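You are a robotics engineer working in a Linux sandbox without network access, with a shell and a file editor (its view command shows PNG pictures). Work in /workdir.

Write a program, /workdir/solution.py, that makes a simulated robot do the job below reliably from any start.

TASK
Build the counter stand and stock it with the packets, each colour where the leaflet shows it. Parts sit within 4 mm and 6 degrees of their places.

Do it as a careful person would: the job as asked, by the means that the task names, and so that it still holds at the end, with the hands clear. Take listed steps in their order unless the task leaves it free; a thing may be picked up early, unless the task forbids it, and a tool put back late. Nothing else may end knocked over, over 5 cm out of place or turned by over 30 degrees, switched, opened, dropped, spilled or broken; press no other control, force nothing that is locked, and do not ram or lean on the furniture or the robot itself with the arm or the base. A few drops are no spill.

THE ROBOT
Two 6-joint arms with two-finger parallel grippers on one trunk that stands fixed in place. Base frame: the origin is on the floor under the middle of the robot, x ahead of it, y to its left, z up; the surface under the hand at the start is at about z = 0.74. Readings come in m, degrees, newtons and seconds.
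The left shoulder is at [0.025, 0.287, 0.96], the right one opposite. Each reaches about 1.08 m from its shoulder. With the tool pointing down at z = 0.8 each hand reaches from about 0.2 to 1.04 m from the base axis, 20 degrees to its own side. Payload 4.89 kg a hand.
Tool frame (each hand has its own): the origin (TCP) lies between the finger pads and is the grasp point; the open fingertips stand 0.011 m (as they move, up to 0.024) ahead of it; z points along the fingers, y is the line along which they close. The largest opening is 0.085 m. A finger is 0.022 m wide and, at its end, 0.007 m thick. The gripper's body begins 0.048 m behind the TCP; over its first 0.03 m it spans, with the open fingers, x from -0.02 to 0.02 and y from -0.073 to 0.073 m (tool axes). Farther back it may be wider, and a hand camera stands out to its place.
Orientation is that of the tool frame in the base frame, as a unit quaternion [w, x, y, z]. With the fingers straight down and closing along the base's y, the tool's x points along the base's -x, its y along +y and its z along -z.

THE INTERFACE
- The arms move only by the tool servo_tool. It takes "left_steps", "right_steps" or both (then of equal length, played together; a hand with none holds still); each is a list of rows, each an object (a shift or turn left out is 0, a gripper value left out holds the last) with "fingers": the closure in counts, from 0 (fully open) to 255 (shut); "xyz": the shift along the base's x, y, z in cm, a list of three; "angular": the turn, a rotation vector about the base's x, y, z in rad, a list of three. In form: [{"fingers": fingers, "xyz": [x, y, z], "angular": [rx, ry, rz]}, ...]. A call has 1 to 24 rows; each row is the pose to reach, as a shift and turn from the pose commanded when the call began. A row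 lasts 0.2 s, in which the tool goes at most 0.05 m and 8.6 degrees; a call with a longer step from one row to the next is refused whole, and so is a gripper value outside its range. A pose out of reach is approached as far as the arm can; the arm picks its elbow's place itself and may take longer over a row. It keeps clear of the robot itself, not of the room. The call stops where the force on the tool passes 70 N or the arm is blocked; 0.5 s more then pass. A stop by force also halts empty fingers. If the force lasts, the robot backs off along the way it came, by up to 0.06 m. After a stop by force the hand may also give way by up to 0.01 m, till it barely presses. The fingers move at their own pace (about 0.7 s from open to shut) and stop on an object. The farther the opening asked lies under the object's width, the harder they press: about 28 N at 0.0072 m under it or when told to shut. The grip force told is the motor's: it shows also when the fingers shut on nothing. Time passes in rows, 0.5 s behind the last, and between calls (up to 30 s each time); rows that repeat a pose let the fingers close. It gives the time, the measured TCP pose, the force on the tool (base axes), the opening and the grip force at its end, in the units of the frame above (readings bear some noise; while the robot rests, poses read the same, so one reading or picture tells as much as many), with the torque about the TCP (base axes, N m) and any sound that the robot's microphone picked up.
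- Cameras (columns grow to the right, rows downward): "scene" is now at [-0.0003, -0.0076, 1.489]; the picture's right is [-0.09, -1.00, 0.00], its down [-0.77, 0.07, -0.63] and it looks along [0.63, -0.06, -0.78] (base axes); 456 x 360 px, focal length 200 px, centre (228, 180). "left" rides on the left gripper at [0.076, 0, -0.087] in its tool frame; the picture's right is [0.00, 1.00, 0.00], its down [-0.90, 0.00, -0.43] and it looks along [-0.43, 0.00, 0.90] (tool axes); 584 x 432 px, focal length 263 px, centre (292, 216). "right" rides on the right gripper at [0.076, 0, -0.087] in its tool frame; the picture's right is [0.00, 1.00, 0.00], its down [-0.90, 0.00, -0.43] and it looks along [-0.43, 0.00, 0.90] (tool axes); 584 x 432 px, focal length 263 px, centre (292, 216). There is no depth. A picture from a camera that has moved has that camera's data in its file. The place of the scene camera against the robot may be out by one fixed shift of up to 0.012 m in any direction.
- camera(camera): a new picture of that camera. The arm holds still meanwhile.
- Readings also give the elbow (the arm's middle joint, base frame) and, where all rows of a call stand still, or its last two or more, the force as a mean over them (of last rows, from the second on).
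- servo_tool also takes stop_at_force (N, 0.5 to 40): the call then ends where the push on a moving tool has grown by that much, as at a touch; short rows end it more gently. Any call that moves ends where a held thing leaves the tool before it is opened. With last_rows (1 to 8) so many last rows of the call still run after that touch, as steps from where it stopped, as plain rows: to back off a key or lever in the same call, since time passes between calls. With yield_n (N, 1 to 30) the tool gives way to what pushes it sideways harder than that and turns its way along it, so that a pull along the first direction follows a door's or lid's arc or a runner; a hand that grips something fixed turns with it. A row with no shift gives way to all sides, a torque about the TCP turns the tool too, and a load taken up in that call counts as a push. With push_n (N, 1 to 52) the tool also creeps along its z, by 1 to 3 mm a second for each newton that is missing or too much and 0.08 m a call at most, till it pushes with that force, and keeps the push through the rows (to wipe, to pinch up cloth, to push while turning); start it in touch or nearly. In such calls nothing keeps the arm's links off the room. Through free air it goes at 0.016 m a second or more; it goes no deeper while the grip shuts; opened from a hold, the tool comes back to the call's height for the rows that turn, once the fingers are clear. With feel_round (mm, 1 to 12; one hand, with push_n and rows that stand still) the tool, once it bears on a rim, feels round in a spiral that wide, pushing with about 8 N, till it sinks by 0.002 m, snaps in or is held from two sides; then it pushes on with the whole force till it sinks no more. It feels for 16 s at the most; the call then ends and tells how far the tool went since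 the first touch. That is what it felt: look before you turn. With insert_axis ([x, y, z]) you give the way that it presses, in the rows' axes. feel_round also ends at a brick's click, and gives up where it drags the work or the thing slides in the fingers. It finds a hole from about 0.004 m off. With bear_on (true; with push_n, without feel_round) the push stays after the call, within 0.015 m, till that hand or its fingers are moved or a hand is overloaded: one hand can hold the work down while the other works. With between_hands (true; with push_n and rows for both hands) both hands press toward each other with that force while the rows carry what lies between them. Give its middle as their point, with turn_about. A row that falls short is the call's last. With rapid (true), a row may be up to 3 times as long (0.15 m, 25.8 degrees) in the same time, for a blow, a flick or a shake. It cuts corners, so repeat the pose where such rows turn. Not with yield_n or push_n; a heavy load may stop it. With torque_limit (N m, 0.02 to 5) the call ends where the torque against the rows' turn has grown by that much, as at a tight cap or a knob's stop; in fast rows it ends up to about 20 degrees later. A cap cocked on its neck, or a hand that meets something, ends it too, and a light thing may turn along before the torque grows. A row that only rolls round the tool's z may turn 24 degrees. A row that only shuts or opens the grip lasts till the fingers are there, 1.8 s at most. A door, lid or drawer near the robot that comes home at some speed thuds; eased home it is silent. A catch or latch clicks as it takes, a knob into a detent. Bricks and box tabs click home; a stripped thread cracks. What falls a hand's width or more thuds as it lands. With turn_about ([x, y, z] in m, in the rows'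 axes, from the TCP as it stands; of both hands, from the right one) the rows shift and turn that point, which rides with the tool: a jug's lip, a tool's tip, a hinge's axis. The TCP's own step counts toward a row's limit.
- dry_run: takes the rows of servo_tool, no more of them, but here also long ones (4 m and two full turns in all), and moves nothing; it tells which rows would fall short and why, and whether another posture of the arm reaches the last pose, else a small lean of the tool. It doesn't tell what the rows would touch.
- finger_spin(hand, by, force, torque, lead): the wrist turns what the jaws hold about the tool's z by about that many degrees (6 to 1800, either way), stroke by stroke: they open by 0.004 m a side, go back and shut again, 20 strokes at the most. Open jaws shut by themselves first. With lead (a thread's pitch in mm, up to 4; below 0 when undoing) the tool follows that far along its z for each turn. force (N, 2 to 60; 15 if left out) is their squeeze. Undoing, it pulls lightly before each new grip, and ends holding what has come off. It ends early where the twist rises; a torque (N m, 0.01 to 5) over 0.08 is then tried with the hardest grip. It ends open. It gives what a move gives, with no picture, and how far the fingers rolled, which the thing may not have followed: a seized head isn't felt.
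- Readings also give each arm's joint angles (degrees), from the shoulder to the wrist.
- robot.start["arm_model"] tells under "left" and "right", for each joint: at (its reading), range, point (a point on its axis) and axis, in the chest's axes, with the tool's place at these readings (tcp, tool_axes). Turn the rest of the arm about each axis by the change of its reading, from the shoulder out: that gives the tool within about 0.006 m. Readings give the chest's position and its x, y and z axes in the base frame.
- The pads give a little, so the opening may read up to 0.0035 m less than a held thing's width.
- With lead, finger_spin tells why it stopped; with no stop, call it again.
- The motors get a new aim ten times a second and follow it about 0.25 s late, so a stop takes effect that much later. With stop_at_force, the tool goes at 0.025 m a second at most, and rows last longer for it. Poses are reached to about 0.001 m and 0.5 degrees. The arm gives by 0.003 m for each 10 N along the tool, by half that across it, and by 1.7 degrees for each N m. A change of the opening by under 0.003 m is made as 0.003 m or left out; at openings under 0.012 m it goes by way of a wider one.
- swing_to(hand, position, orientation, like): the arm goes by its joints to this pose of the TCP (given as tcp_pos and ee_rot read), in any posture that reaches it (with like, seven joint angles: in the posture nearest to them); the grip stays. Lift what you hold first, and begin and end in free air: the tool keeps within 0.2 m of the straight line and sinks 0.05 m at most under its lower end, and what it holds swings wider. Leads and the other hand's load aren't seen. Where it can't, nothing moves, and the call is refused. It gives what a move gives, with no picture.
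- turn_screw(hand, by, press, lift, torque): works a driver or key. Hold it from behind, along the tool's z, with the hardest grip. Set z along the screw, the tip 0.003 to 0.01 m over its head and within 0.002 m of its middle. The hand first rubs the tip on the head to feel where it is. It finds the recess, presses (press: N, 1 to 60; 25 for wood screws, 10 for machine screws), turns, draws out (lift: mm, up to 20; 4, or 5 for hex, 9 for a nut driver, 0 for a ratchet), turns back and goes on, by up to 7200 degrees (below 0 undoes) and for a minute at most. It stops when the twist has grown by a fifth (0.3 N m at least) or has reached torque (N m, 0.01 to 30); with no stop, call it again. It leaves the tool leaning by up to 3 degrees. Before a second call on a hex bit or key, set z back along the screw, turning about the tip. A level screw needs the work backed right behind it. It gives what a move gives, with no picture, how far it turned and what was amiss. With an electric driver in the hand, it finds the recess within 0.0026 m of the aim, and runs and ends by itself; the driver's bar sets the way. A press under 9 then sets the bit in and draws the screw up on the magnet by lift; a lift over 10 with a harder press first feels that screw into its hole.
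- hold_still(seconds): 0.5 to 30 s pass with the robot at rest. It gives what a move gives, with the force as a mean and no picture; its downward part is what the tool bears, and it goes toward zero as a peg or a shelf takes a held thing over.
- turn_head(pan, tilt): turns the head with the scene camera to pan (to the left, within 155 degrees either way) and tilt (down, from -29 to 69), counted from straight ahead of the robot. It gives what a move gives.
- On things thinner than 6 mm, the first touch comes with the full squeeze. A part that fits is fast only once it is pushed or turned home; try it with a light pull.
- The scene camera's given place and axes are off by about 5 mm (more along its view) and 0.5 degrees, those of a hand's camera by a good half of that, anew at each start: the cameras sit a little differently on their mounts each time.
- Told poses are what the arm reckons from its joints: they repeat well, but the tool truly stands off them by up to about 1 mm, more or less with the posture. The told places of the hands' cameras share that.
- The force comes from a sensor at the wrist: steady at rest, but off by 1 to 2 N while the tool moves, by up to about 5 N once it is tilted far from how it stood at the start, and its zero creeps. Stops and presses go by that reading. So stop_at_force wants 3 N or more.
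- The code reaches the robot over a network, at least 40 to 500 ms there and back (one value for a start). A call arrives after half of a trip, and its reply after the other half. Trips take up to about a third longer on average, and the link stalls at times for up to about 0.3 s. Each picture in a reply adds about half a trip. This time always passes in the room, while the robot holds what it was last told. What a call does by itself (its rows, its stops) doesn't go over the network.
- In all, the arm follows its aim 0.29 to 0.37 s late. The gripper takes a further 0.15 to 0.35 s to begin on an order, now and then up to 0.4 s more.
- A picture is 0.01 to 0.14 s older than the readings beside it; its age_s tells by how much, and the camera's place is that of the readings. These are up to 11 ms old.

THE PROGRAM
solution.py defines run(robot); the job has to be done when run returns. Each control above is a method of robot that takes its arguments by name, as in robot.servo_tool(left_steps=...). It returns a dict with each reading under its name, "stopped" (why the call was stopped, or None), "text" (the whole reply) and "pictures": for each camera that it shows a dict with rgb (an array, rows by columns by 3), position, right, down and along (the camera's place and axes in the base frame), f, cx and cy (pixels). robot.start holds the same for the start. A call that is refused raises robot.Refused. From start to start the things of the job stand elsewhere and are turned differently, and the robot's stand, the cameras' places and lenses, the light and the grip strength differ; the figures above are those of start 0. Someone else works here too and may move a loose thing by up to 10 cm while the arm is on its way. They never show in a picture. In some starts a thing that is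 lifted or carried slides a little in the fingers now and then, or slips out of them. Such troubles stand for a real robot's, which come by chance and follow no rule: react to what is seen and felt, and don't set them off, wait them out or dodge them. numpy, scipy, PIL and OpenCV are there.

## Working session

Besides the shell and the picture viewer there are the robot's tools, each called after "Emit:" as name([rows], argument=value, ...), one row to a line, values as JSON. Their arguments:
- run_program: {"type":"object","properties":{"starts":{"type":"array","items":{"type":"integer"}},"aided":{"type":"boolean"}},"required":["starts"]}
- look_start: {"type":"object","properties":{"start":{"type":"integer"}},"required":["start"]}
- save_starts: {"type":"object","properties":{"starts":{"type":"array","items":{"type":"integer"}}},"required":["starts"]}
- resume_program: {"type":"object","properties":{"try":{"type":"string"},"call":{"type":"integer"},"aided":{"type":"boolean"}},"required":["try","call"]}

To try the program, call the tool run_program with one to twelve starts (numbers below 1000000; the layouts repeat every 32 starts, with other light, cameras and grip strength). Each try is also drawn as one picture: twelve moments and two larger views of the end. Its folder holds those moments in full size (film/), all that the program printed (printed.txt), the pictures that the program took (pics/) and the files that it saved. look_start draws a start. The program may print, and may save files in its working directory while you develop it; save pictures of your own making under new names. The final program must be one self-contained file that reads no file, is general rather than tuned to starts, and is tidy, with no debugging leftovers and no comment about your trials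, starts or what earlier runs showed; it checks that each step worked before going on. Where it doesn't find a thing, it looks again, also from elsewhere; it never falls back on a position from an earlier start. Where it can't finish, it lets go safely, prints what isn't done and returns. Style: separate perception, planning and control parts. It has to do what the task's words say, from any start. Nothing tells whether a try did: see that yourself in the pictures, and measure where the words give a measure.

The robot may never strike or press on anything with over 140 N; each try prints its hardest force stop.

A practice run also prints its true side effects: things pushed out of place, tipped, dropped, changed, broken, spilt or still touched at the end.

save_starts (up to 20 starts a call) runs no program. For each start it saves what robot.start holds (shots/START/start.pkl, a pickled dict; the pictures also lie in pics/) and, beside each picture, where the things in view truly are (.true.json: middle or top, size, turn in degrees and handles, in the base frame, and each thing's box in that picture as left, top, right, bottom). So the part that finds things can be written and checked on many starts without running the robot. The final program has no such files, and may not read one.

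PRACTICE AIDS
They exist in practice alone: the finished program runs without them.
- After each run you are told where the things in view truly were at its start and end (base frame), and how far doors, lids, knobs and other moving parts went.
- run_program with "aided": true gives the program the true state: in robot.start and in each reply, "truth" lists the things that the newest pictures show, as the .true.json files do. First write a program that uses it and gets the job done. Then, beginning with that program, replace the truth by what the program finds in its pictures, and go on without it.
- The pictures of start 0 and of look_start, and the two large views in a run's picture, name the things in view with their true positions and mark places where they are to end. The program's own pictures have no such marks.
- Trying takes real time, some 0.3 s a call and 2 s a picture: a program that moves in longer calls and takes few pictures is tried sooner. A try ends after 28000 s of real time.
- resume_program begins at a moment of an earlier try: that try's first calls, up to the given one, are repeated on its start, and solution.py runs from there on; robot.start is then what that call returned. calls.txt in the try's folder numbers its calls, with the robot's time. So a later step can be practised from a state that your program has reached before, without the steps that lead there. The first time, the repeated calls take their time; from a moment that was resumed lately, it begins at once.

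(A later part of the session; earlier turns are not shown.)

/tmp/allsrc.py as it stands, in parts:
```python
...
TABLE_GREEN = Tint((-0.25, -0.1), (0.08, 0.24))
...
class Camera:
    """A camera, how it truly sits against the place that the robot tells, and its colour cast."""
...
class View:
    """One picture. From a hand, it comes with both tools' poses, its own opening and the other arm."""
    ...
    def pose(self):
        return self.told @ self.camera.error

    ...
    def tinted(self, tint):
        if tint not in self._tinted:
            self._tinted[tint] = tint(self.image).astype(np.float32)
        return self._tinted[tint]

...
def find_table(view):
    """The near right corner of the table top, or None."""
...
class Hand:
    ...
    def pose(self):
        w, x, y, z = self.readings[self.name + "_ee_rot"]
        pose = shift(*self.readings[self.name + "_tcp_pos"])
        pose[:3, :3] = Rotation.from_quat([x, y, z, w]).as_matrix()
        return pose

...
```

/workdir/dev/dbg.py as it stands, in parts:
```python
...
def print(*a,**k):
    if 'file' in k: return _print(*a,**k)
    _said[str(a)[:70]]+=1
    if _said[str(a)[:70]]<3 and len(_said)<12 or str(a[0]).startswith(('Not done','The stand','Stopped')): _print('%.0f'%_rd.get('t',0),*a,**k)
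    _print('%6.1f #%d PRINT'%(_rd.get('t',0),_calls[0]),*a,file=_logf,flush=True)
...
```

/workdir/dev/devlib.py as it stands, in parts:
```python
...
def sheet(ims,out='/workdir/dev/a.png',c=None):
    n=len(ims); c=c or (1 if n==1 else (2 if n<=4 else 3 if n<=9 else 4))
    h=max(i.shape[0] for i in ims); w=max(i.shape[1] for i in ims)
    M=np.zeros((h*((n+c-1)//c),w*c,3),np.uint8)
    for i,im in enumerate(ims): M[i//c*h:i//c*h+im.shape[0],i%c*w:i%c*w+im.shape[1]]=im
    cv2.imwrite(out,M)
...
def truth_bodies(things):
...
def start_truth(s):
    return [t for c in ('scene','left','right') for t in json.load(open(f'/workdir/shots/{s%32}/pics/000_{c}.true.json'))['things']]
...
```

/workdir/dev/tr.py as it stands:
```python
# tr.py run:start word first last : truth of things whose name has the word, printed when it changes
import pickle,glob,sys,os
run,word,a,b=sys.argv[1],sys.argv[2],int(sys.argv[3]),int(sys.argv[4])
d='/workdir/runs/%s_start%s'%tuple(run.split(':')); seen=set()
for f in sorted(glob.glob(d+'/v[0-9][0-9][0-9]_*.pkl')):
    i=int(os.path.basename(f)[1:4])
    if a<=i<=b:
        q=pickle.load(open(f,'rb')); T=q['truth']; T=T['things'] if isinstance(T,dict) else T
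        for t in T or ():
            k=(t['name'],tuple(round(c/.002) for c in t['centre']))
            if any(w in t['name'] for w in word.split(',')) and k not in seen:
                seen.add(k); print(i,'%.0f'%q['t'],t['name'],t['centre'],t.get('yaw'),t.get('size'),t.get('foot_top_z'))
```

Emit:
run_program(starts=[101,102,103,104], aided=true)

```text
start 101: the program ran to its end; ended at 470 s after 263 calls; force stops 0; side effects: none; picture: runs/022_start101/film.png
truly, at the start (base frame, m): stand base middle [0.612, -0.024, 0.761], turned -92.0 degrees; stepped side middle [0.56, 0.437, 0.791], turned -90.0 degrees; pocket shelf middle [0.62, 0.313, 0.751], turned 0.0 degrees; sign post middle [0.71, 0.437, 0.81], turned -90.0 degrees; stepped side middle [0.56, 0.397, 0.791], turned -90.0 degrees; pocket shelf middle [0.62, 0.21, 0.751], turned 0.0 degrees; sign post middle [0.71, 0.397, 0.81], turned -90.0 degrees; header sign middle [0.755, -0.315, 0.774], turned -90.0 degrees; shop packet middle [0.362, -0.438, 0.749], turned 83.0 degrees; shop packet middle [0.679, -0.229, 0.753], turned -90.0 degrees; shop packet middle [0.519, -0.376, 0.753], turned -86.0 degrees; shop packet middle [0.597, -0.399, 0.753], turned -95.0 degrees; shop packet middle [0.432, -0.255, 0.75], turned 139.0 degrees; shop packet middle [0.597, -0.314, 0.753], turned -85.0 degrees; shop packet middle [0.679, -0.399, 0.753], turned -95.0 degrees; shop packet middle [0.597, -0.229, 0.753], turned -90.0 degrees
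truly, at the end (base frame, m): stand base middle [0.612, -0.024, 0.761], turned -92.0 degrees; stepped side middle [0.64, 0.091, 0.79], turned -92.0 degrees; pocket shelf middle [0.674, -0.027, 0.831], turned -92.0 degrees; sign post middle [0.728, -0.115, 0.82], turned -62.0 degrees; stepped side middle [0.629, -0.143, 0.79], turned -92.0 degrees; pocket shelf middle [0.596, -0.024, 0.796], turned 87.0 degrees; sign post middle [0.735, 0.056, 0.82], turned -88.0 degrees; header sign middle [0.732, -0.029, 0.899], turned -93.0 degrees; shop packet middle [0.679, -0.229, 0.753], turned -90.0 degrees; shop packet middle [0.519, -0.376, 0.753], turned -86.0 degrees; shop packet middle [0.597, -0.399, 0.753], turned -95.0 degrees; shop packet middle [0.432, -0.255, 0.75], turned 139.0 degrees; shop packet middle [0.597, -0.314, 0.753], turned -85.0 degrees; shop packet middle [0.679, -0.399, 0.753], turned -95.0 degrees; shop packet middle [0.597, -0.229, 0.753], turned -90.0 degrees; shop packet middle [0.679, -0.314, 0.753], turned -85.0 degrees
310 right post: the fingers met something at the post
470 Stopped: enough.
470 Not done: packets

start 102: the program ran to its end; ended at 1015 s after 505 calls; force stops 0; side effects: none; picture: runs/022_start102/film.png
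truly, at the start (base frame, m): stand base middle [0.755, -0.165, 0.761], turned -90.0 degrees; stepped side middle [0.743, 0.289, 0.791], turned -94.0 degrees; pocket shelf middle [0.794, 0.161, 0.751], turned -4.0 degrees; sign post middle [0.893, 0.278, 0.81], turned -94.0 degrees; stepped side middle [0.74, 0.249, 0.791], turned -94.0 degrees; pocket shelf middle [0.786, 0.058, 0.751], turned -4.0 degrees; sign post middle [0.89, 0.238, 0.81], turned -94.0 degrees; header sign middle [0.905, -0.465, 0.774], turned -90.0 degrees; shop packet middle [0.552, -0.511, 0.749], turned -97.0 degrees; shop packet middle [0.829, -0.379, 0.753], turned -90.0 degrees; shop packet middle [0.584, -0.378, 0.75], turned 15.0 degrees; shop packet middle [0.747, -0.549, 0.753], turned -95.0 degrees; shop packet middle [0.665, -0.379, 0.753], turned -90.0 degrees; shop packet middle [0.747, -0.464, 0.753], turned -85.0 degrees; shop packet middle [0.829, -0.549, 0.753], turned -95.0 degrees; shop packet middle [0.747, -0.379, 0.753], turned -90.0 degrees
truly, at the end (base frame, m): stand base middle [0.793, -0.167, 0.761], turned -92.0 degrees; stepped side middle [0.821, -0.051, 0.79], turned -92.0 degrees; pocket shelf middle [0.856, -0.169, 0.831], turned -92.0 degrees; sign post middle [0.91, -0.256, 0.82], turned 12.0 degrees; stepped side middle [0.813, -0.285, 0.79], turned -92.0 degrees; pocket shelf middle [0.778, -0.167, 0.796], turned -92.0 degrees; sign post middle [0.916, -0.086, 0.82], turned -109.0 degrees; header sign middle [0.915, -0.171, 0.899], turned -92.0 degrees; shop packet middle [0.829, -0.379, 0.753], turned -90.0 degrees; shop packet middle [0.584, -0.378, 0.75], turned 15.0 degrees; shop packet middle [0.665, -0.379, 0.753], turned -90.0 degrees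; shop packet middle [0.747, -0.464, 0.753], turned -85.0 degrees; shop packet middle [0.829, -0.549, 0.753], turned -95.0 degrees; shop packet middle [0.747, -0.379, 0.753], turned -90.0 degrees; shop packet middle [0.829, -0.464, 0.753], turned -85.0 degrees; napkin middle [1.012, -0.127, 0.761], its own corners [[1.115, -0.165, 0.741], [1.066, -0.062, 0.741], [1.042, -0.056, 0.741], [0.901, -0.22, 0.755]], 24% lying open
472 right post: it missed its seat
561 right post: it missed its seat
574 right post: no clear way for the left hand
650 right post: the post slipped out of the left hand
742 right post: the post slipped out of the right hand
1014 Stopped: enough.
1014 Not done: packets

start 103: the program ran to its end; ended at 1032 s after 545 calls; force stops 0; side effects: none; picture: runs/022_start103/film.png
truly, at the start (base frame, m): stand base middle [0.655, -0.065, 0.761], turned -90.0 degrees; stepped side middle [0.622, 0.393, 0.791], turned -91.0 degrees; pocket shelf middle [0.68, 0.268, 0.751], turned -1.0 degrees; sign post middle [0.772, 0.391, 0.81], turned -91.0 degrees; stepped side middle [0.621, 0.353, 0.791], turned -91.0 degrees; pocket shelf middle [0.678, 0.165, 0.751], turned -1.0 degrees; sign post middle [0.771, 0.351, 0.81], turned -91.0 degrees; header sign middle [0.805, -0.365, 0.774], turned -90.0 degrees; shop packet middle [0.424, -0.396, 0.749], turned -81.0 degrees; shop packet middle [0.729, -0.28, 0.753], turned -90.0 degrees; shop packet middle [0.431, -0.311, 0.749], turned -9.0 degrees; shop packet middle [0.647, -0.45, 0.753], turned -95.0 degrees; shop packet middle [0.555, -0.276, 0.753], turned -16.0 degrees; shop packet middle [0.647, -0.365, 0.753], turned -85.0 degrees; shop packet middle [0.729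, -0.45, 0.753], turned -95.0 degrees; shop packet middle [0.647, -0.28, 0.753], turned -90.0 degrees
truly, at the end (base frame, m): stand base middle [0.611, -0.264, 0.761], turned -101.0 degrees; stepped side middle [0.656, -0.154, 0.79], turned -101.0 degrees; pocket shelf middle [0.672, -0.276, 0.831], turned -101.0 degrees; sign post middle [0.77, 0.392, 0.806], turned -105.0 degrees; stepped side middle [0.612, -0.384, 0.79], turned -101.0 degrees; pocket shelf middle [0.596, -0.262, 0.796], turned -101.0 degrees; sign post middle [0.765, 0.098, 0.811], turned -115.0 degrees; header sign middle [0.74, -0.561, 0.774], turned -101.0 degrees; shop packet middle [0.424, -0.396, 0.749], turned -81.0 degrees; shop packet middle [0.679, -0.468, 0.753], turned -101.0 degrees; shop packet middle [0.431, -0.311, 0.749], turned -9.0 degrees; shop packet middle [0.566, -0.621, 0.753], turned -107.0 degrees; shop packet middle [0.51, -0.431, 0.753], turned -28.0 degrees; shop packet middle [0.583, -0.537, 0.753], turned -97.0 degrees; shop packet middle [0.647, -0.635, 0.753], turned -106.0 degrees; shop packet middle [0.599, -0.453, 0.753], turned -101.0 degrees
341 right post: the base is not where it was
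382 right post: the base was not found
422 right post: the base was not found
520 right side: the base was not found
576 right side: the base was not found
1032 Not done: right side, left side, lower shelf, upper shelf, right post, left post, header, packets

start 104: the program ran to its end; ended at 6 s after 3 calls; force stops 0; side effects: none; picture: runs/022_start104/film.png
truly, at the start (base frame, m): stand base middle [0.805, 0.049, 0.761], turned -90.0 degrees; stepped side middle [0.76, 0.487, 0.791], turned -90.0 degrees; pocket shelf middle [0.82, 0.363, 0.751], turned 0.0 degrees; sign post middle [0.91, 0.487, 0.81], turned -90.0 degrees; stepped side middle [0.76, 0.447, 0.791], turned -90.0 degrees; pocket shelf middle [0.842, 0.256, 0.751], turned 2.0 degrees; sign post middle [0.91, 0.447, 0.81], turned -90.0 degrees; header sign middle [0.955, -0.265, 0.774], turned -90.0 degrees; shop packet middle [0.509, -0.215, 0.749], turned -142.0 degrees; shop packet middle [0.879, -0.179, 0.753], turned -90.0 degrees; shop packet middle [0.712, -0.283, 0.753], turned -97.0 degrees; shop packet middle [0.797, -0.349, 0.753], turned -95.0 degrees; shop packet middle [0.675, -0.429, 0.75], turned -178.0 degrees; shop packet middle [0.797, -0.264, 0.753], turned -85.0 degrees; shop packet middle [0.879, -0.349, 0.753], turned -95.0 degrees; shop packet middle [0.797, -0.179, 0.753], turned -90.0 degrees
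truly, at the end (base frame, m): stand base middle [0.805, 0.049, 0.761], turned -90.0 degrees; pocket shelf middle [0.82, 0.363, 0.751], turned 0.0 degrees; pocket shelf middle [0.842, 0.256, 0.751], turned 2.0 degrees; header sign middle [0.955, -0.265, 0.774], turned -90.0 degrees; shop packet middle [0.509, -0.215, 0.749], turned -142.0 degrees; shop packet middle [0.879, -0.179, 0.753], turned -90.0 degrees; shop packet middle [0.712, -0.283, 0.753], turned -97.0 degrees; shop packet middle [0.797, -0.349, 0.753], turned -95.0 degrees; shop packet middle [0.675, -0.429, 0.75], turned -178.0 degrees; shop packet middle [0.797, -0.264, 0.753], turned -85.0 degrees; shop packet middle [0.879, -0.349, 0.753], turned -95.0 degrees; shop packet middle [0.797, -0.179, 0.753], turned -90.0 degrees; shop packet middle [0.879, -0.264, 0.753], turned -85.0 degrees; shop packet tray middle [0.825, -0.265, 0.747], turned -90.0 degrees
6 Stopped: the right hand stopped in row 6 (right hand): the arm was blocked (forearm on something outside); the commanded pose is now the measured one.
6 Not done: right side, left side, lower shelf, upper shelf, right post, left post, header, packets
```

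```bash
cd /workdir/dev; cut -c1-260 ../runs/022_start104/log.txt; head -8 ../runs/020_start72/log.txt | cut -c1-200; awk '/FILL right post/{f=1} f' ../runs/022_start103/log.txt | cut -c1-230 | head -50
```

```text
   0.0 #0 CARRY_OUT
   0.0 #0 TABLE_CORNER
   3.4 #1   L 12 f 0  (720.2 -70.5 1069.6 yaw 0.1 lean 0.0) d [ 0.2 -0.5 -0.4] F [-0.7  0.   0.2] w 85.2 g 0.2
   3.4 #2    view 0 left
   5.9 #3   R 9 f 0  (680.6 -440.9 1053.3 yaw 0.6 lean 0.3) d [-39.4 129.1 -16.7] F [-0.2  0.3  0. ] w 85.2 g 0.0 the right forearm leant on something, up to 55 N stops so far: 1 stopped in row 6 (right hand): the arm was blocked (forearm on something outside)
   5.9 #3   !! carry_out Setback('the right hand stopped in row 6 (right hand): the arm was blocked (forearm on something outside); the commanded pose is now the measured one')
   5.9 #3 PRINT Stopped: the right hand stopped in row 6 (right hand): the arm was blocked (forearm on something outside); the commanded pose is now the measured one.
   5.9 #3 PRINT Not done: right side, left side, lower shelf, upper shelf, right post, left post, header, packets
   0.0 #0 CARRY_OUT
   0.0 #0 TABLE_CORNER
   2.0 #1   L 6 f 0  (719.9 440.4 1069.7 yaw 0.0 lean 0.1) d [-0.1  0.4 -0.3] F [-0.1 -0.4  0.1] w 85.3 g 0.1
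   2.0 #2    view 0 left
   4.4 #3   R 7 f 0  (719.7 -59.9 1070.1 yaw 0.0 lean 0.2) d [-0.3  0.1  0.1] F [ 0.  -0.4  0.3] w 85.3 g 0.2
   4.4 #4    view 1 right
   6.9 #5   R 7 f 0  (715.2 -249.8 1070.2 yaw 0.0 lean 0.1) d [0.2 0.2 0.2] F [ 0.1 -0.2 -0.1] w 85.3 g 0.0
   6.9 #6    view 2 right
 307.8 #165 FILL right post
 307.8 #165 FETCH right post
 307.8 #165 EXAMINE post
 312.7 #166   L 16 f 0  (713.9 390.3 966.6 yaw 0.2 lean 21.3) d [ 0.18 -0.04 -0.12] F [ 0.6 -0.8 -0.1] w 85.2 g 0.0
 312.7 #167    view 62 left
 317.1 #168   L 16 f 0  (771.2 448.8 966.5 yaw -90.2 lean 21.3) d [-0.32  0.65 -0.22] F [ 0.6 -1.8  1. ] w 85.2 g 0.1
 317.1 #169    view 63 left
 317.1 #169    wide [62, 63] 0.0s post  (770.7 390.6 743.8 yaw 0.0 lean 0.2) by [-0.85 -0.38  0.09  0.02  0.21  0.  ] seen 158 m 0.95
 317.1 #169    fit [62, 63] 0.0s
 317.1 #169        post  (770.9 390.5 743.7 yaw 0.0 lean 0.1) by [ 0.02 -0.05  0.    0.    0.08  0.  ] seen 158 m 0.95
 317.1 #169 TAKE 
 320.5 #170   L 11 f 159  (769.9 391.4 918.8 yaw -30.0 lean 14.9) d [-0.15  0.23 -0.6 ] F [ 0.6 -0.4  0.7] w 31.6 g 0.1
 320.5 #171    view 64 left
 320.5 #171    fit [64] 0.0s
 320.5 #171        post  (771.1 391.0 743.7 yaw 0.0 lean 0.1) by [ 0.15  0.48 -0.    0.   -0.02 -0.  ] seen 79 m 0.92
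 321.9 #172   L 2 f None  (769.9 392.0 919.8 yaw -30.0 lean 14.9) d [-0.26  0.36  0.41] F [ 0.5 -0.9  0.2] w 31.6 g 0.0
 325.9 #173   L 16 f None {'stop_at_force': 5} (770.4 392.0 847.6 yaw -30.0 lean 14.9) d [ 0.26  0.39 -0.64] F [ 0.7 -1.1  0.8] M [0.18, 0.1, 0.01] w 31.6 g 0.1
 327.3 #174   L 1 f 255  (770.4 392.0 847.7 yaw -30.0 lean 14.9) d [ 0.26  0.39 -0.54] F [ 0.9 -1.1  0.8] w 12.1 g 42.8
 329.3 #175   L 6 f None  (770.4 392.0 888.2 yaw -30.0 lean 14.9) d [ 0.26  0.39 -0.04] F [ 0.8 -0.8 -0.2] w 12.1 g 43.2
 329.3 #175 LINE_UP  
 329.3 #176    view 65 left
 329.3 #176    wide [65] 0.0s post left (26.0 -0.5 101.3 yaw -30.0 lean 15.7) by [-0.34 -0.39 -0.    0.2   0.67  0.  ] seen 56 m 0.82
 329.3 #176    fit [65] 0.1s
 329.3 #176        post left (25.6 -0.5 101.4 yaw -30.0 lean 15.9) by [ 0.34 -0.24 -0.    0.1   0.25 -0.  ] seen 56 m 0.82
 329.3 #176        base  (655.4 -65.7 739.6 yaw 0.5 lean 0.2) by [ 0.86 -0.44 -0.55  0.01  0.07  0.41] seen 148 m 0.65
 329.3 #176        shelf  (61.5 -0.5 83.2 yaw -0.4 lean 0.1) by [0. 0. 0. 0. 0. 0.] seen 0 m 0.00
 329.3 #176 WITHDRAW left
 331.1 #177   L 3 f None  (770.5 392.2 897.8 yaw -30.0 lean 14.9) d [ 0.26  0.43 -0.42] F [ 0.6 -1.1 -0.3] w 12.1 g 43.1
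 336.4 #178   L 22 f None  (773.6 -148.3 914.7 yaw -29.5 lean 15.7) d [ 0.24 -0.09  0.51] F [ 1.  -0.9  0.3] w 11.6 g 42.6
 337.6 #179   L 2 f None  (773.5 -148.4 914.6 yaw -29.6 lean 15.5) d [ 0.14 -0.19  0.41] F [ 0.6 -0.9  0.1] w 11.6 g 43.1
 340.9 #180   R 11 f 0  (699.0 -226.2 957.8 yaw 44.9 lean 37.9) d [-0.72 -0.22  0.03] F [-1.   1.2  0.9] w 85.2 g 0.0
 340.9 #181    view 66 left
 340.9 #182    view 67 right
 340.9 #182    wide [66, 67] 0.0s post left (28.7 -0.5 100.5 yaw -30.0 lean 17.9) by [-3.01  1.2   0.    0.71  1.83  0.  ] seen 100 m 0.87
 340.9 #182    fit [66, 67] 0.4s
 340.9 #182        post left (30.6 -0.4 99.9 yaw -30.0 lean 18.8) by [-1.67  1.09  0.    0.55  0.69  0.  ] seen 99 m 0.92
 340.9 #182        base  (656.0 -67.3 739.2 yaw -0.1 lean 0.2) by [ 0.58 -1.58 -0.46 -0.05  0.04 -0.55] seen 285 m 0.04
 340.9 #182        side  (23.7 -117.5 1.7 yaw 0.1 lean 0.8) by [0. 0. 0. 0. 0. 0.] seen 133 m 0.00
 340.9 #182        side  (23.3 116.9 2.0 yaw 0.4 lean 0.9) by [0. 0. 0. 0. 0. 0.] seen 46 m 0.00
 340.9 #182        shelf  (-15.9 -1.1 48.0 yaw -0.3 lean 0.1) by [ 0.21 -0.07 -0.14 -0.02  0.06  0.07] seen 588 m 0.14
 340.9 #182        shelf  (61.5 -0.4 83.4 yaw -0.5 lean 0.1) by [ 0.03  0.08  0.12 -0.    0.03 -0.12] seen 818 m 0.10
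 340.9 #182   !! line_up Setback('the base is not where it was')
 340.9 #182   !! fill Setback('the base is not where it was')
 340.9 #182 PRINT right post: the base is not where it was
 340.9 #182 RECOVER
 340.9 #182 PARK right
 344.8 #183   R 11 f None  (439.6 -424.7 1040.1 yaw -0.1 lean 0.3) d [-0.4  0.3  0.1] F [ 0.4 -0.3  0. ] w 85.2 g 0.1
 344.8 #183 WITHDRAW left
 344.8 #183 FILL right post
 344.8 #183 SEEK base
```

View /workdir/runs/022_start104/film.png

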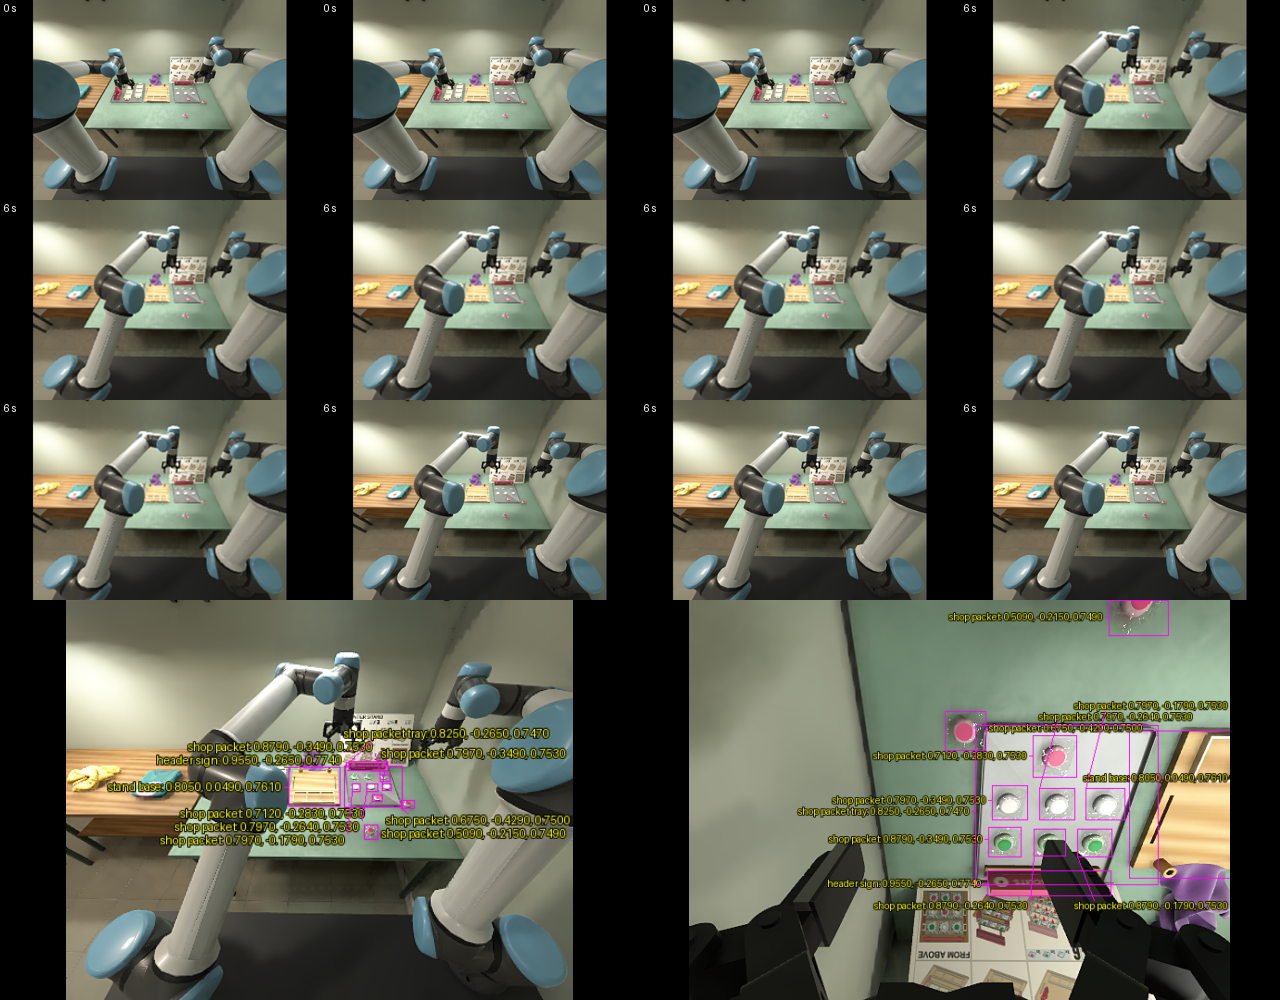

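```bash
cd /workdir/dev; grep -n -B16 -A5 "DROP" ../runs/022_start103/log.txt | cut -c1-200; python3 tr.py 022:103 post,base 20 70;  ls ../runs/022_start104/pics ../runs/022_start104
```

```text
201- 168.6 #89    view 35 left
202- 173.0 #90   L 16 f 0  (770.9 408.4 966.4 yaw -90.1 lean 20.9) d [-0.04 -0.17 -0.32] F [ 0.6 -1.6  1.2] w 85.2 g 0.0
203- 173.0 #91    view 36 left
204- 173.0 #91    wide [35, 36] 0.0s post  (768.7 350.7 743.5 yaw 0.0 lean 1.0) by [-2.23 -0.75 -0.17  0.09  0.99 -0.  ] seen 143 m 0.97
205- 173.0 #91    fit [35, 36] 0.0s
206- 173.0 #91        post  (770.2 350.6 743.7 yaw 0.0 lean 0.1) by [0.32 0.01 0.   0.02 0.11 0.  ] seen 143 m 0.94
207- 173.0 #91 TAKE 
208- 176.8 #92   L 13 f 159  (770.9 376.5 939.5 yaw -6.5 lean 11.7) d [ 0.22 -0.04 -0.36] F [ 0.  -0.8  0.9] w 32.0 g 0.1
209- 180.0 #93   L 12 f 159  (770.1 350.4 917.6 yaw 60.1 lean 0.1) d [-0.38 -0.06 -0.45] F [-0.2  0.6  0.2] w 32.0 g 0.1
210- 180.0 #94    view 37 left
211- 180.0 #94    fit [37] 0.0s
212- 180.0 #94        post  (770.6 351.1 743.7 yaw 0.0 lean 0.2) by [ 0.39  0.57  0.    0.01  0.07 -0.  ] seen 79 m 0.89
213- 181.5 #95   L 2 f None  (771.1 350.3 917.6 yaw 60.1 lean 0.1) d [ 0.04 -0.69 -0.45] F [0.1 0.4 0.2] w 32.0 g 0.1
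214- 185.3 #96   L 15 f None {'stop_at_force': 5} (771.3 351.6 848.9 yaw 60.1 lean 0.1) d [0.42 0.51 0.5 ] F [-0.1 -0.1  0.2] M [0.03, -0.01, 0.0] w 32.0 g 0.1
215- 186.9 #97   L 1 f 255  (771.3 351.6 848.8 yaw 60.1 lean 0.1) d [0.42 0.51 0.4 ] F [0.1 0.  0.5] w 12.1 g 43.2
216- 188.9 #98   L 6 f None  (771.0 351.5 888.6 yaw 60.1 lean 0.1) d [0.12 0.41 0.2 ] F [ 0.1  0.  -0.5] w 12.1 g 43.1
217: 188.9 #98 DROP post
218- 190.6 #99   L 1 f 75  (771.0 351.5 888.5 yaw 60.1 lean 0.1) d [0.07 0.25 0.02] F [-0.1  0.  -0.4] w 59.7 g 0.1
219- 192.8 #100 WITHDRAW left
220- 192.8 #100 PARK right
221- 197.1 #101   R 17 f None  (439.7 -425.5 1040.1 yaw -0.1 lean 0.2) d [-0.3 -0.5  0.1] F [-0.6 -0.1 -0.4] w 85.2 g 0.0
222- 199.1 #102   L 6 f 0  (745.7 259.5 1000.3 yaw 74.9 lean 18.0) d [-0.47  0.47  0.57] F [-0.2  1.6 -0.9] w 85.2 g 0.1
20 116 stand base [0.655, -0.065, 0.761] -90.0 [0.266, 0.27, 0.042] [0.74, 0.782]
20 116 sign post [0.772, 0.391, 0.81] -91.0 [0.012, 0.012, 0.133] [0.744, 0.877]
20 116 sign post [0.771, 0.351, 0.81] -91.0 [0.012, 0.012, 0.133] [0.744, 0.877]
65 329 sign post [0.772, 0.391, 0.851] -91.0 [0.012, 0.012, 0.133] [0.785, 0.918]
66 341 stand base [0.611, -0.264, 0.761] -101.0 [0.266, 0.27, 0.042] [0.74, 0.782]
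66 341 sign post [0.773, -0.148, 0.877] -103.0 [0.012, 0.012, 0.133] [0.81, 0.944]
66 341 sign post [0.765, 0.098, 0.811] -115.0 [0.012, 0.012, 0.133] [0.744, 0.878]
68 354 sign post [0.43, 0.335, 1.004] -74.0 [0.012, 0.012, 0.133] [0.939, 1.069]
../runs/022_start104:
calls.txt
film
film.png
log.txt
pics
printed.txt
solution.py
v000_left.pkl

../runs/022_start104/pics:
000_left.json
000_left.png
000_right.json
000_right.png
000_scene.json
000_scene.png
002_left.json
002_left.png
```

Emit:
save_starts(starts=[104,200,201,202,203,204,205,206,207,208,209,210,211,212,213,214,215,216,217,218])

```text
shots/104: start.pkl, pics/000_scene.true.json, pics/000_right.true.json, pics/000_left.true.json
shots/200: start.pkl, pics/000_scene.true.json, pics/000_right.true.json, pics/000_left.true.json
shots/201: start.pkl, pics/000_scene.true.json, pics/000_right.true.json, pics/000_left.true.json
shots/202: start.pkl, pics/000_scene.true.json, pics/000_right.true.json, pics/000_left.true.json
shots/203: start.pkl, pics/000_scene.true.json, pics/000_right.true.json, pics/000_left.true.json
shots/204: start.pkl, pics/000_scene.true.json, pics/000_right.true.json, pics/000_left.true.json
shots/205: start.pkl, pics/000_scene.true.json, pics/000_right.true.json, pics/000_left.true.json
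shots/206: start.pkl, pics/000_scene.true.json, pics/000_right.true.json, pics/000_left.true.json
shots/207: start.pkl, pics/000_scene.true.json, pics/000_right.true.json, pics/000_left.true.json
shots/208: start.pkl, pics/000_scene.true.json, pics/000_right.true.json, pics/000_left.true.json
shots/209: start.pkl, pics/000_scene.true.json, pics/000_right.true.json, pics/000_left.true.json
shots/210: start.pkl, pics/000_scene.true.json, pics/000_right.true.json, pics/000_left.true.json
shots/211: start.pkl, pics/000_scene.true.json, pics/000_right.true.json, pics/000_left.true.json
shots/212: start.pkl, pics/000_scene.true.json, pics/000_right.true.json, pics/000_left.true.json
shots/213: start.pkl, pics/000_scene.true.json, pics/000_right.true.json, pics/000_left.true.json
shots/214: start.pkl, pics/000_scene.true.json, pics/000_right.true.json, pics/000_left.true.json
shots/215: start.pkl, pics/000_scene.true.json, pics/000_right.true.json, pics/000_left.true.json
shots/216: start.pkl, pics/000_scene.true.json, pics/000_right.true.json, pics/000_left.true.json
shots/217: start.pkl, pics/000_scene.true.json, pics/000_right.true.json, pics/000_left.true.json
shots/218: start.pkl, pics/000_scene.true.json, pics/000_right.true.json, pics/000_left.true.json
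```

```bash
cd /workdir/dev; cat > t_table.py <<'EOF'
exec(open('/workdir/dev/devlib.py').read())
from PIL import Image
def scene_pics():
    out={}
    for d in glob.glob('/workdir/shots/*'):
        out[int(d.split('/')[-1])]=d
    for d in glob.glob('/workdir/runs/*_start*'):
        out.setdefault(int(d.split('start')[-1]),d)
    for s,d in sorted(out.items()):
        try: j=json.load(open(d+'/pics/000_scene.json'))
        except Exception: continue
        j['rgb']=np.array(Image.open(d+'/pics/000_scene.png').convert('RGB')); yield s,j
def true_corner(s):
    h=truth_bodies(start_truth(s))['header'][0]; return h.pose[:2,3]+[-.575,-.312]
if __name__=='__main__':
    E=[]
    for s,p in scene_pics():
        c=Camera('scene'); v=View(c,p); r=find_table(v)
        e=(r-true_corner(s))*1000 if r is not None else np.array([999,999]); E.append(e)
        if np.abs(e).max()>15: print(s,e,c.gain)
    E=np.array(E); print(len(E),np.median(E,0),np.percentile(E,[5,95],axis=0))
EOF
python3 t_table.py; cat > /tmp/a.py <<'EOF'
__name__='x'
exec(open('/workdir/dev/t_table.py').read())
P=dict(scene_pics()); ims=[]
for s in (104,72,200,205):
    v=View(Camera('scene'),P[s]); ims.append(P[s]['rgb'][:,:,::-1]); ims.append(cv2.cvtColor((v.tinted(TABLE_GREEN)*255).astype(np.uint8),cv2.COLOR_GRAY2BGR))
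sheet(ims,c=4)
EOF
python3 /tmp/a.py
```

```text
9 [-15.  12.] [0.99 1.   1.  ]
11 [10. 17.] [0.96 1.   0.99]
13 [ 5. 17.] [1.02 1.   0.96]
18 [  10. -323.] [0.92 1.   1.03]
21 [ 15. -18.] [0.96 1.   1.05]
26 [ 10.   -19.77] [1.02 1.   0.97]
28 [  -0. -268.] [0.93 1.   1.02]
54 [17.  2.] [0.97 1.   0.99]
60 [   5. -263.] [0.92 1.   1.03]
64 [  5. -18.] [1.01 1.   0.98]
65 [-5. 17.] [1.03 1.   0.93]
66 [-15.  -3.] [1.02 1.   0.96]
69 [ 10. -18.] [0.99 1.   1.03]
72 [-15.  -3.] [0.99 1.   0.97]
75 [-0. 22.] [0.9  1.   1.08]
104 [   0. -513.] [0.93 1.   1.03]
203 [10. 17.] [0.97 1.   1.01]
214 [12. 22.] [0.98 1.   1.03]
218 [30. -5.] [0.97 1.   1.05]
89 [-0.  2.] [[-10.   -19.06]
 [ 15.    17.  ]]Traceback (most recent call last):
  File "/tmp/a.py", line 2, in <module>
    exec(open('/workdir/dev/t_table.py').read())
    ~~~~^^^^^^^^^^^^^^^^^^^^^^^^^^^^^^^^^^^^^^^^
  File "<string>", line 1, in <module>
  File "<string>", line 4, in <module>
  File "/tmp/allsrc.py", line 520, in <module>
    @dataclass(eq=False)
     ~~~~~~~~~^^^^^^^^^^
    return _process_class(cls, init, repr, eq, order, unsafe_hash,
                          frozen, match_args, kw_only, slots,
                          weakref_slot)
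    and _is_type(type, cls, dataclasses, dataclasses.KW_ONLY,
        ~~~~~~~~^^^^^^^^^^^^^^^^^^^^^^^^^^^^^^^^^^^^^^^^^^^^^
                 _is_kw_only))):
                 ^^^^^^^^^^^^
    ns = sys.modules.get(cls.__module__).__dict__
         ^^^^^^^^^^^^^^^^^^^^^^^^^^^^^^^^^^^^^^^^
AttributeError: 'NoneType' object has no attribute '__dict__'. Did you mean: '__dir__'?
```

View /workdir/dev/a.png

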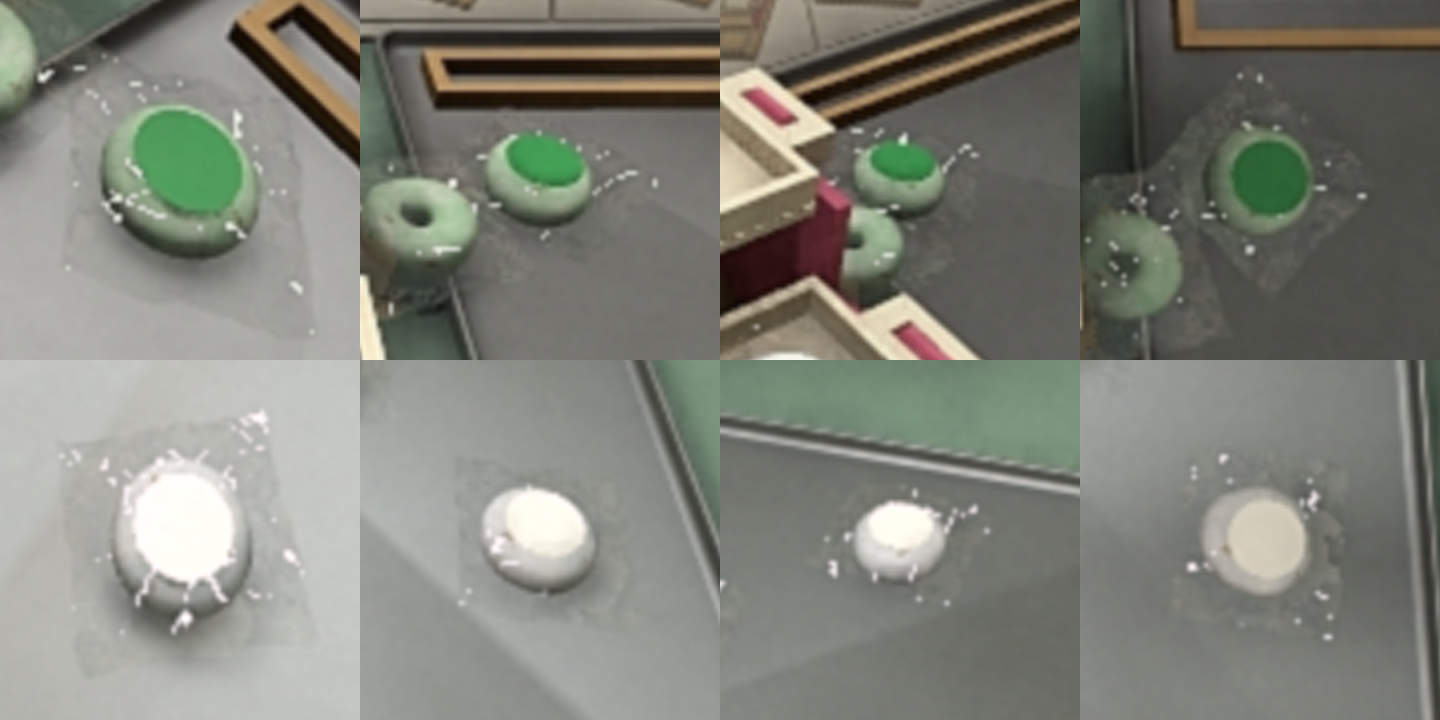

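```bash
cd /workdir/dev; wc -l p*.py; cat p4_find.py; cat t_table.py
```

```text
    93 p1_geometry.py
   280 p2_shapes.py
   352 p3_fit.py
   160 p4_find.py
   121 p4_packets.py
    81 p5_kin.py
   235 p6_plan.py
   104 p7_hand.py
   196 p8_crew.py
   183 p9_a_survey.py
   437 p9_b_handle.py
  2242 total


# =====================================================================================
# Perception, second part: finding the table and the parts.
# =====================================================================================

TABLE_SIZE = np.array([0.8, 1.2])
CELL = 0.002
LAYER = 0.006


def find_table(view):
    """The near right corner of the table top, or None."""
    corner, step = np.array([0.1, -1.1]), 0.005
    share, shown = view.flattened(view.tinted(TABLE_GREEN), shift(*corner, TABLE), (260, 420), step)
    mask = cv2.morphologyEx(((share > 0.4) & shown).astype(np.uint8), cv2.MORPH_OPEN, np.ones((3, 3)))
    _, labels, stats, _ = cv2.connectedComponentsWithStats(mask)
    areas = stats[:, cv2.CC_STAT_AREA] * (np.arange(len(stats)) > 0)
    if areas.max() * step ** 2 < 0.1:
        return None
    return corner + step * np.percentile(np.argwhere(areas[labels] > 0.12 * areas.max()), 0.3, axis=0)


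def around(point, radius):
    """A square area, as its lowest and highest x and y."""
    return np.array([point[:2] - radius, point[:2] + radius])


def occupancy(views, masks, tint, corner, cells):
    """For a level grid, how much the views agree that each point has the tint."""
    flats = [view.flattened(view.tinted(tint), shift(*corner), cells, CELL, mask) for view, mask in zip(views, masks)]
    share, shown = (np.array(column) for column in zip(*flats))
    count = shown.sum(0)
    mean = (share * shown).sum(0) / np.maximum(count, 1)
    least = np.where(shown, share, 1).min(0)
    sure = np.minimum(0.4 + 0.3 * count, 1) if len(views) > 1 else 1
    return np.where(count > 0, sure * (mean + least) / 2, 0.3).astype(np.float32)


def template(shape, rest):
    """Points well inside the resting shape, and points just beside it."""
    core = np.concatenate([lattice(*(np.array([low, high]) + np.minimum((high - low) / 2, 0.005) * [[1], [-1]]), 0.01)
                           for low, high in shape.blocks])
    halo = lattice(shape.bounds[0] - 0.01, shape.bounds[1] + 0.01, 0.007)
    halo = apply(rest, halo[~within(halo, shape.blocks, 0.007) & within(halo, shape.blocks, 0.013)])
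    core = apply(rest, core)
    low, high = core[:, 2].min(), core[:, 2].max()
    halo = halo[(halo[:, 2] > low - 0.005) & (halo[:, 2] < high + (0.015 if high - low > 0.02 else 0.005))]
    draw = np.random.default_rng(0)
    far = np.linalg.norm(halo[:, :2] - core[:, :2].mean(0), axis=1) ** 4
    return core[draw.permutation(len(core))[:90]], halo[draw.choice(len(halo), 90, p=far / far.sum())]


def upright_guesses(shape, views, floor, area, count):
    """The scores and poses, upright on the floor within the area, that the colours suit best."""
    pad = int(np.linalg.norm(np.abs(shape.bounds).max(0) + 0.02) / CELL)
    spots = np.ceil((area[1] - area[0]) / CELL).astype(int)
    stride = 1 if shape is POST else 2
    layers = {}

    def layer(index):
        if index not in layers:
            layers[index] = occupancy(views, [view.free for view in views], shape.tint,
                                      (*(area[0] - pad * CELL), TABLE + index * LAYER), spots + 2 * pad)
        return layers[index]

    def mean_at(points):
        cells = np.round((points - TABLE * UP) / [CELL, CELL, LAYER]).astype(int) + [pad, pad, 0]
        return sum(layer(k)[i:i + spots[0]:stride, j:j + spots[1]:stride] for i, j, k in cells) / len(cells)

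    core, halo = template(shape, shift(z=floor))
    yaws = np.arange(0, max(shape.period, 1), 4)
    scores = np.array([mean_at(apply(turn("z", yaw), core)) - 0.8 * mean_at(apply(turn("z", yaw), halo))
                       for yaw in yaws])
    peaks = (scores == maximum_filter(scores, (7, 9, 9), mode=("wrap", "nearest", "nearest"))) & (scores > 0.15)
    found = [(scores[k, i, j], upright(*(area[0] + CELL * stride * np.array([i, j])), floor, yaws[k]))
             for k, i, j in np.argwhere(peaks)]
    return sorted(found, key=lambda guess: -guess[0])[:count]


def tumbled_guesses(shape, views, area, covers, count):
    """The same for any height and any way of lying, by a random search; the covers are blanked out."""
    draw = np.random.default_rng(0)
    flat = min(RESTS[shape], key=lambda rest: apply(rest, shape.middle)[2])
    flat = moved(flat, *-apply(flat, shape.middle))
    core, halo = template(shape, flat)
    points = np.concatenate([core, halo])
    corner, steps = np.r_[area[0], TABLE], np.array([CELL, CELL, LAYER / 2])
    masks, cells = [view.free_of(covers) for view in views], np.ceil((area[1] - area[0]) / CELL).astype(int)
    volume = np.stack([occupancy(views, masks, shape.tint, corner + height * UP, cells)
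                       for height in np.arange(0, 0.2, steps[2])], -1)

    def score(poses):
        spots = (poses[:, :3, :3] @ points.T + poses[:, :3, 3:] - corner[:, None]) / steps[:, None]
        values = map_coordinates(volume, spots.swapaxes(0, 1), order=1)
        sunk = np.clip(-spots[:, 2, :len(core)].min(1), 0, None)
        return values[:, :len(core)].mean(1) - 0.8 * values[:, len(core):].mean(1) - 0.05 * sunk

    size = 24000
    poses = np.tile(np.eye(4), (size, 1, 1))
    tilts = draw.normal(size=(size, 2)) * draw.choice([3, 15, 90], (size, 1)) + 180 * draw.integers(2, size=(size, 2))
    poses[:, :3, :3] = Rotation.from_euler("xyz", np.c_[tilts, draw.uniform(0, 360, size)], degrees=True).as_matrix()
    weights = np.maximum(volume - 0.3, 1e-3).ravel().astype(float) ** 3
    voxels = np.array(np.unravel_index(draw.choice(volume.size, size, p=weights / weights.sum()), volume.shape)).T
    poses[:, :3, 3] = corner + steps * voxels - dot(poses[:, :3, :3], draw.choice(core, size)[:, None, :])
    poses = poses[np.argsort(-score(poses))[:400]]
    scores = score(poses)
    for scale in np.geomspace(1, 0.08, 160):
        rivals = poses @ twist(scale * sigmas(10, 10, 6, 10, 10, 12) * draw.normal(size=(len(poses), 6)))
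        rival_scores = score(rivals)
        better = rival_scores > scores
        poses[better], scores[better] = rivals[better], rival_scores[better]
    found = []
    for index in np.argsort(-scores):
        pose = poses[index] @ flat
        skin = apply(pose, shape.skin)
        if len(found) < count and all(cdist(skin, apply(other, shape.skin)).min(1).max() > 0.02 for _, other in found):
            found.append((scores[index], pose))
    return found


def overlap(a, b):
    """The share of one body that lies in or right at the other."""
    return within(apply(inverse(b.lying) @ a.lying, a.shape.skin), b.shape.blocks, 0.002).mean()


def print_height(body, views):
    """How much paler the upper half of the header's faces is than the lower, where there is no print."""
    total = 0.0
    for view in views:
        face = 0.007 * np.sign(apply(inverse(body.lying), view.pose[:3, 3])[0])
        upper = lattice(np.array([face, -0.1, 0.036]), np.array([face, 0.1, 0.048]), 0.004)
        pixels = np.array([view.project(apply(body.lying, spots)) for spots in (upper, upper - 0.024 * UP)])
        redness = hues(view.sample(pixels))[0]
        total += (redness[1] - redness[0])[view.shows(pixels[0]) & view.shows(pixels[1])].sum()
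    return total


def right_way_round(body, play, views, others):
    """The body, or one of its look-alikes if that suits the views better."""
    rivals = [Body(body.shape, body.pose @ turned) for turned in look_alikes(body.shape)]
    for rival in rivals:
        fit({rival: play}, views, others, sway=ROUGH)
    return max([body, *rivals], key=lambda one: print_height(one, views) if one.shape is HEADER else one.merit)


def find_parts(shape, guesses, play, views, count, known=(), fixtures=()):
    """Up to count bodies of the shape, other than the known ones, whose edges the views bear out."""
    tried, found, others = [], [], [*known, *fixtures]
    for score, pose in guesses:
        body = Body(shape, pose)
        if all(overlap(body, other) < 0.5 for other in known):
            fit({body: play}, views, others, sway=ROUGH)
            if body.seen > 40:
                tried.append((body.matched + score, body))
    for merit, body in sorted(tried, key=lambda entry: -entry[0]):
        apart = all(overlap(body, other) < 0.4 for other in [*found, *known])
        if len(found) < count and apart and merit > (1.3 if shape is POST else 0.95):
            found.append(right_way_round(body, play, views, others))
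    return [body for body in found if body.matched > 0.35]
exec(open('/workdir/dev/devlib.py').read())
from PIL import Image
def scene_pics():
    out={}
    for d in glob.glob('/workdir/shots/*'):
        out[int(d.split('/')[-1])]=d
    for d in glob.glob('/workdir/runs/*_start*'):
        out.setdefault(int(d.split('start')[-1]),d)
    for s,d in sorted(out.items()):
        try: j=json.load(open(d+'/pics/000_scene.json'))
        except Exception: continue
        j['rgb']=np.array(Image.open(d+'/pics/000_scene.png').convert('RGB')); yield s,j
def true_corner(s):
    h=truth_bodies(start_truth(s))['header'][0]; return h.pose[:2,3]+[-.575,-.312]
if __name__=='__main__':
    E=[]
    for s,p in scene_pics():
        c=Camera('scene'); v=View(c,p); r=find_table(v)
        e=(r-true_corner(s))*1000 if r is not None else np.array([999,999]); E.append(e)
        if np.abs(e).max()>15: print(s,e,c.gain)
    E=np.array(E); print(len(E),np.median(E,0),np.percentile(E,[5,95],axis=0))
```

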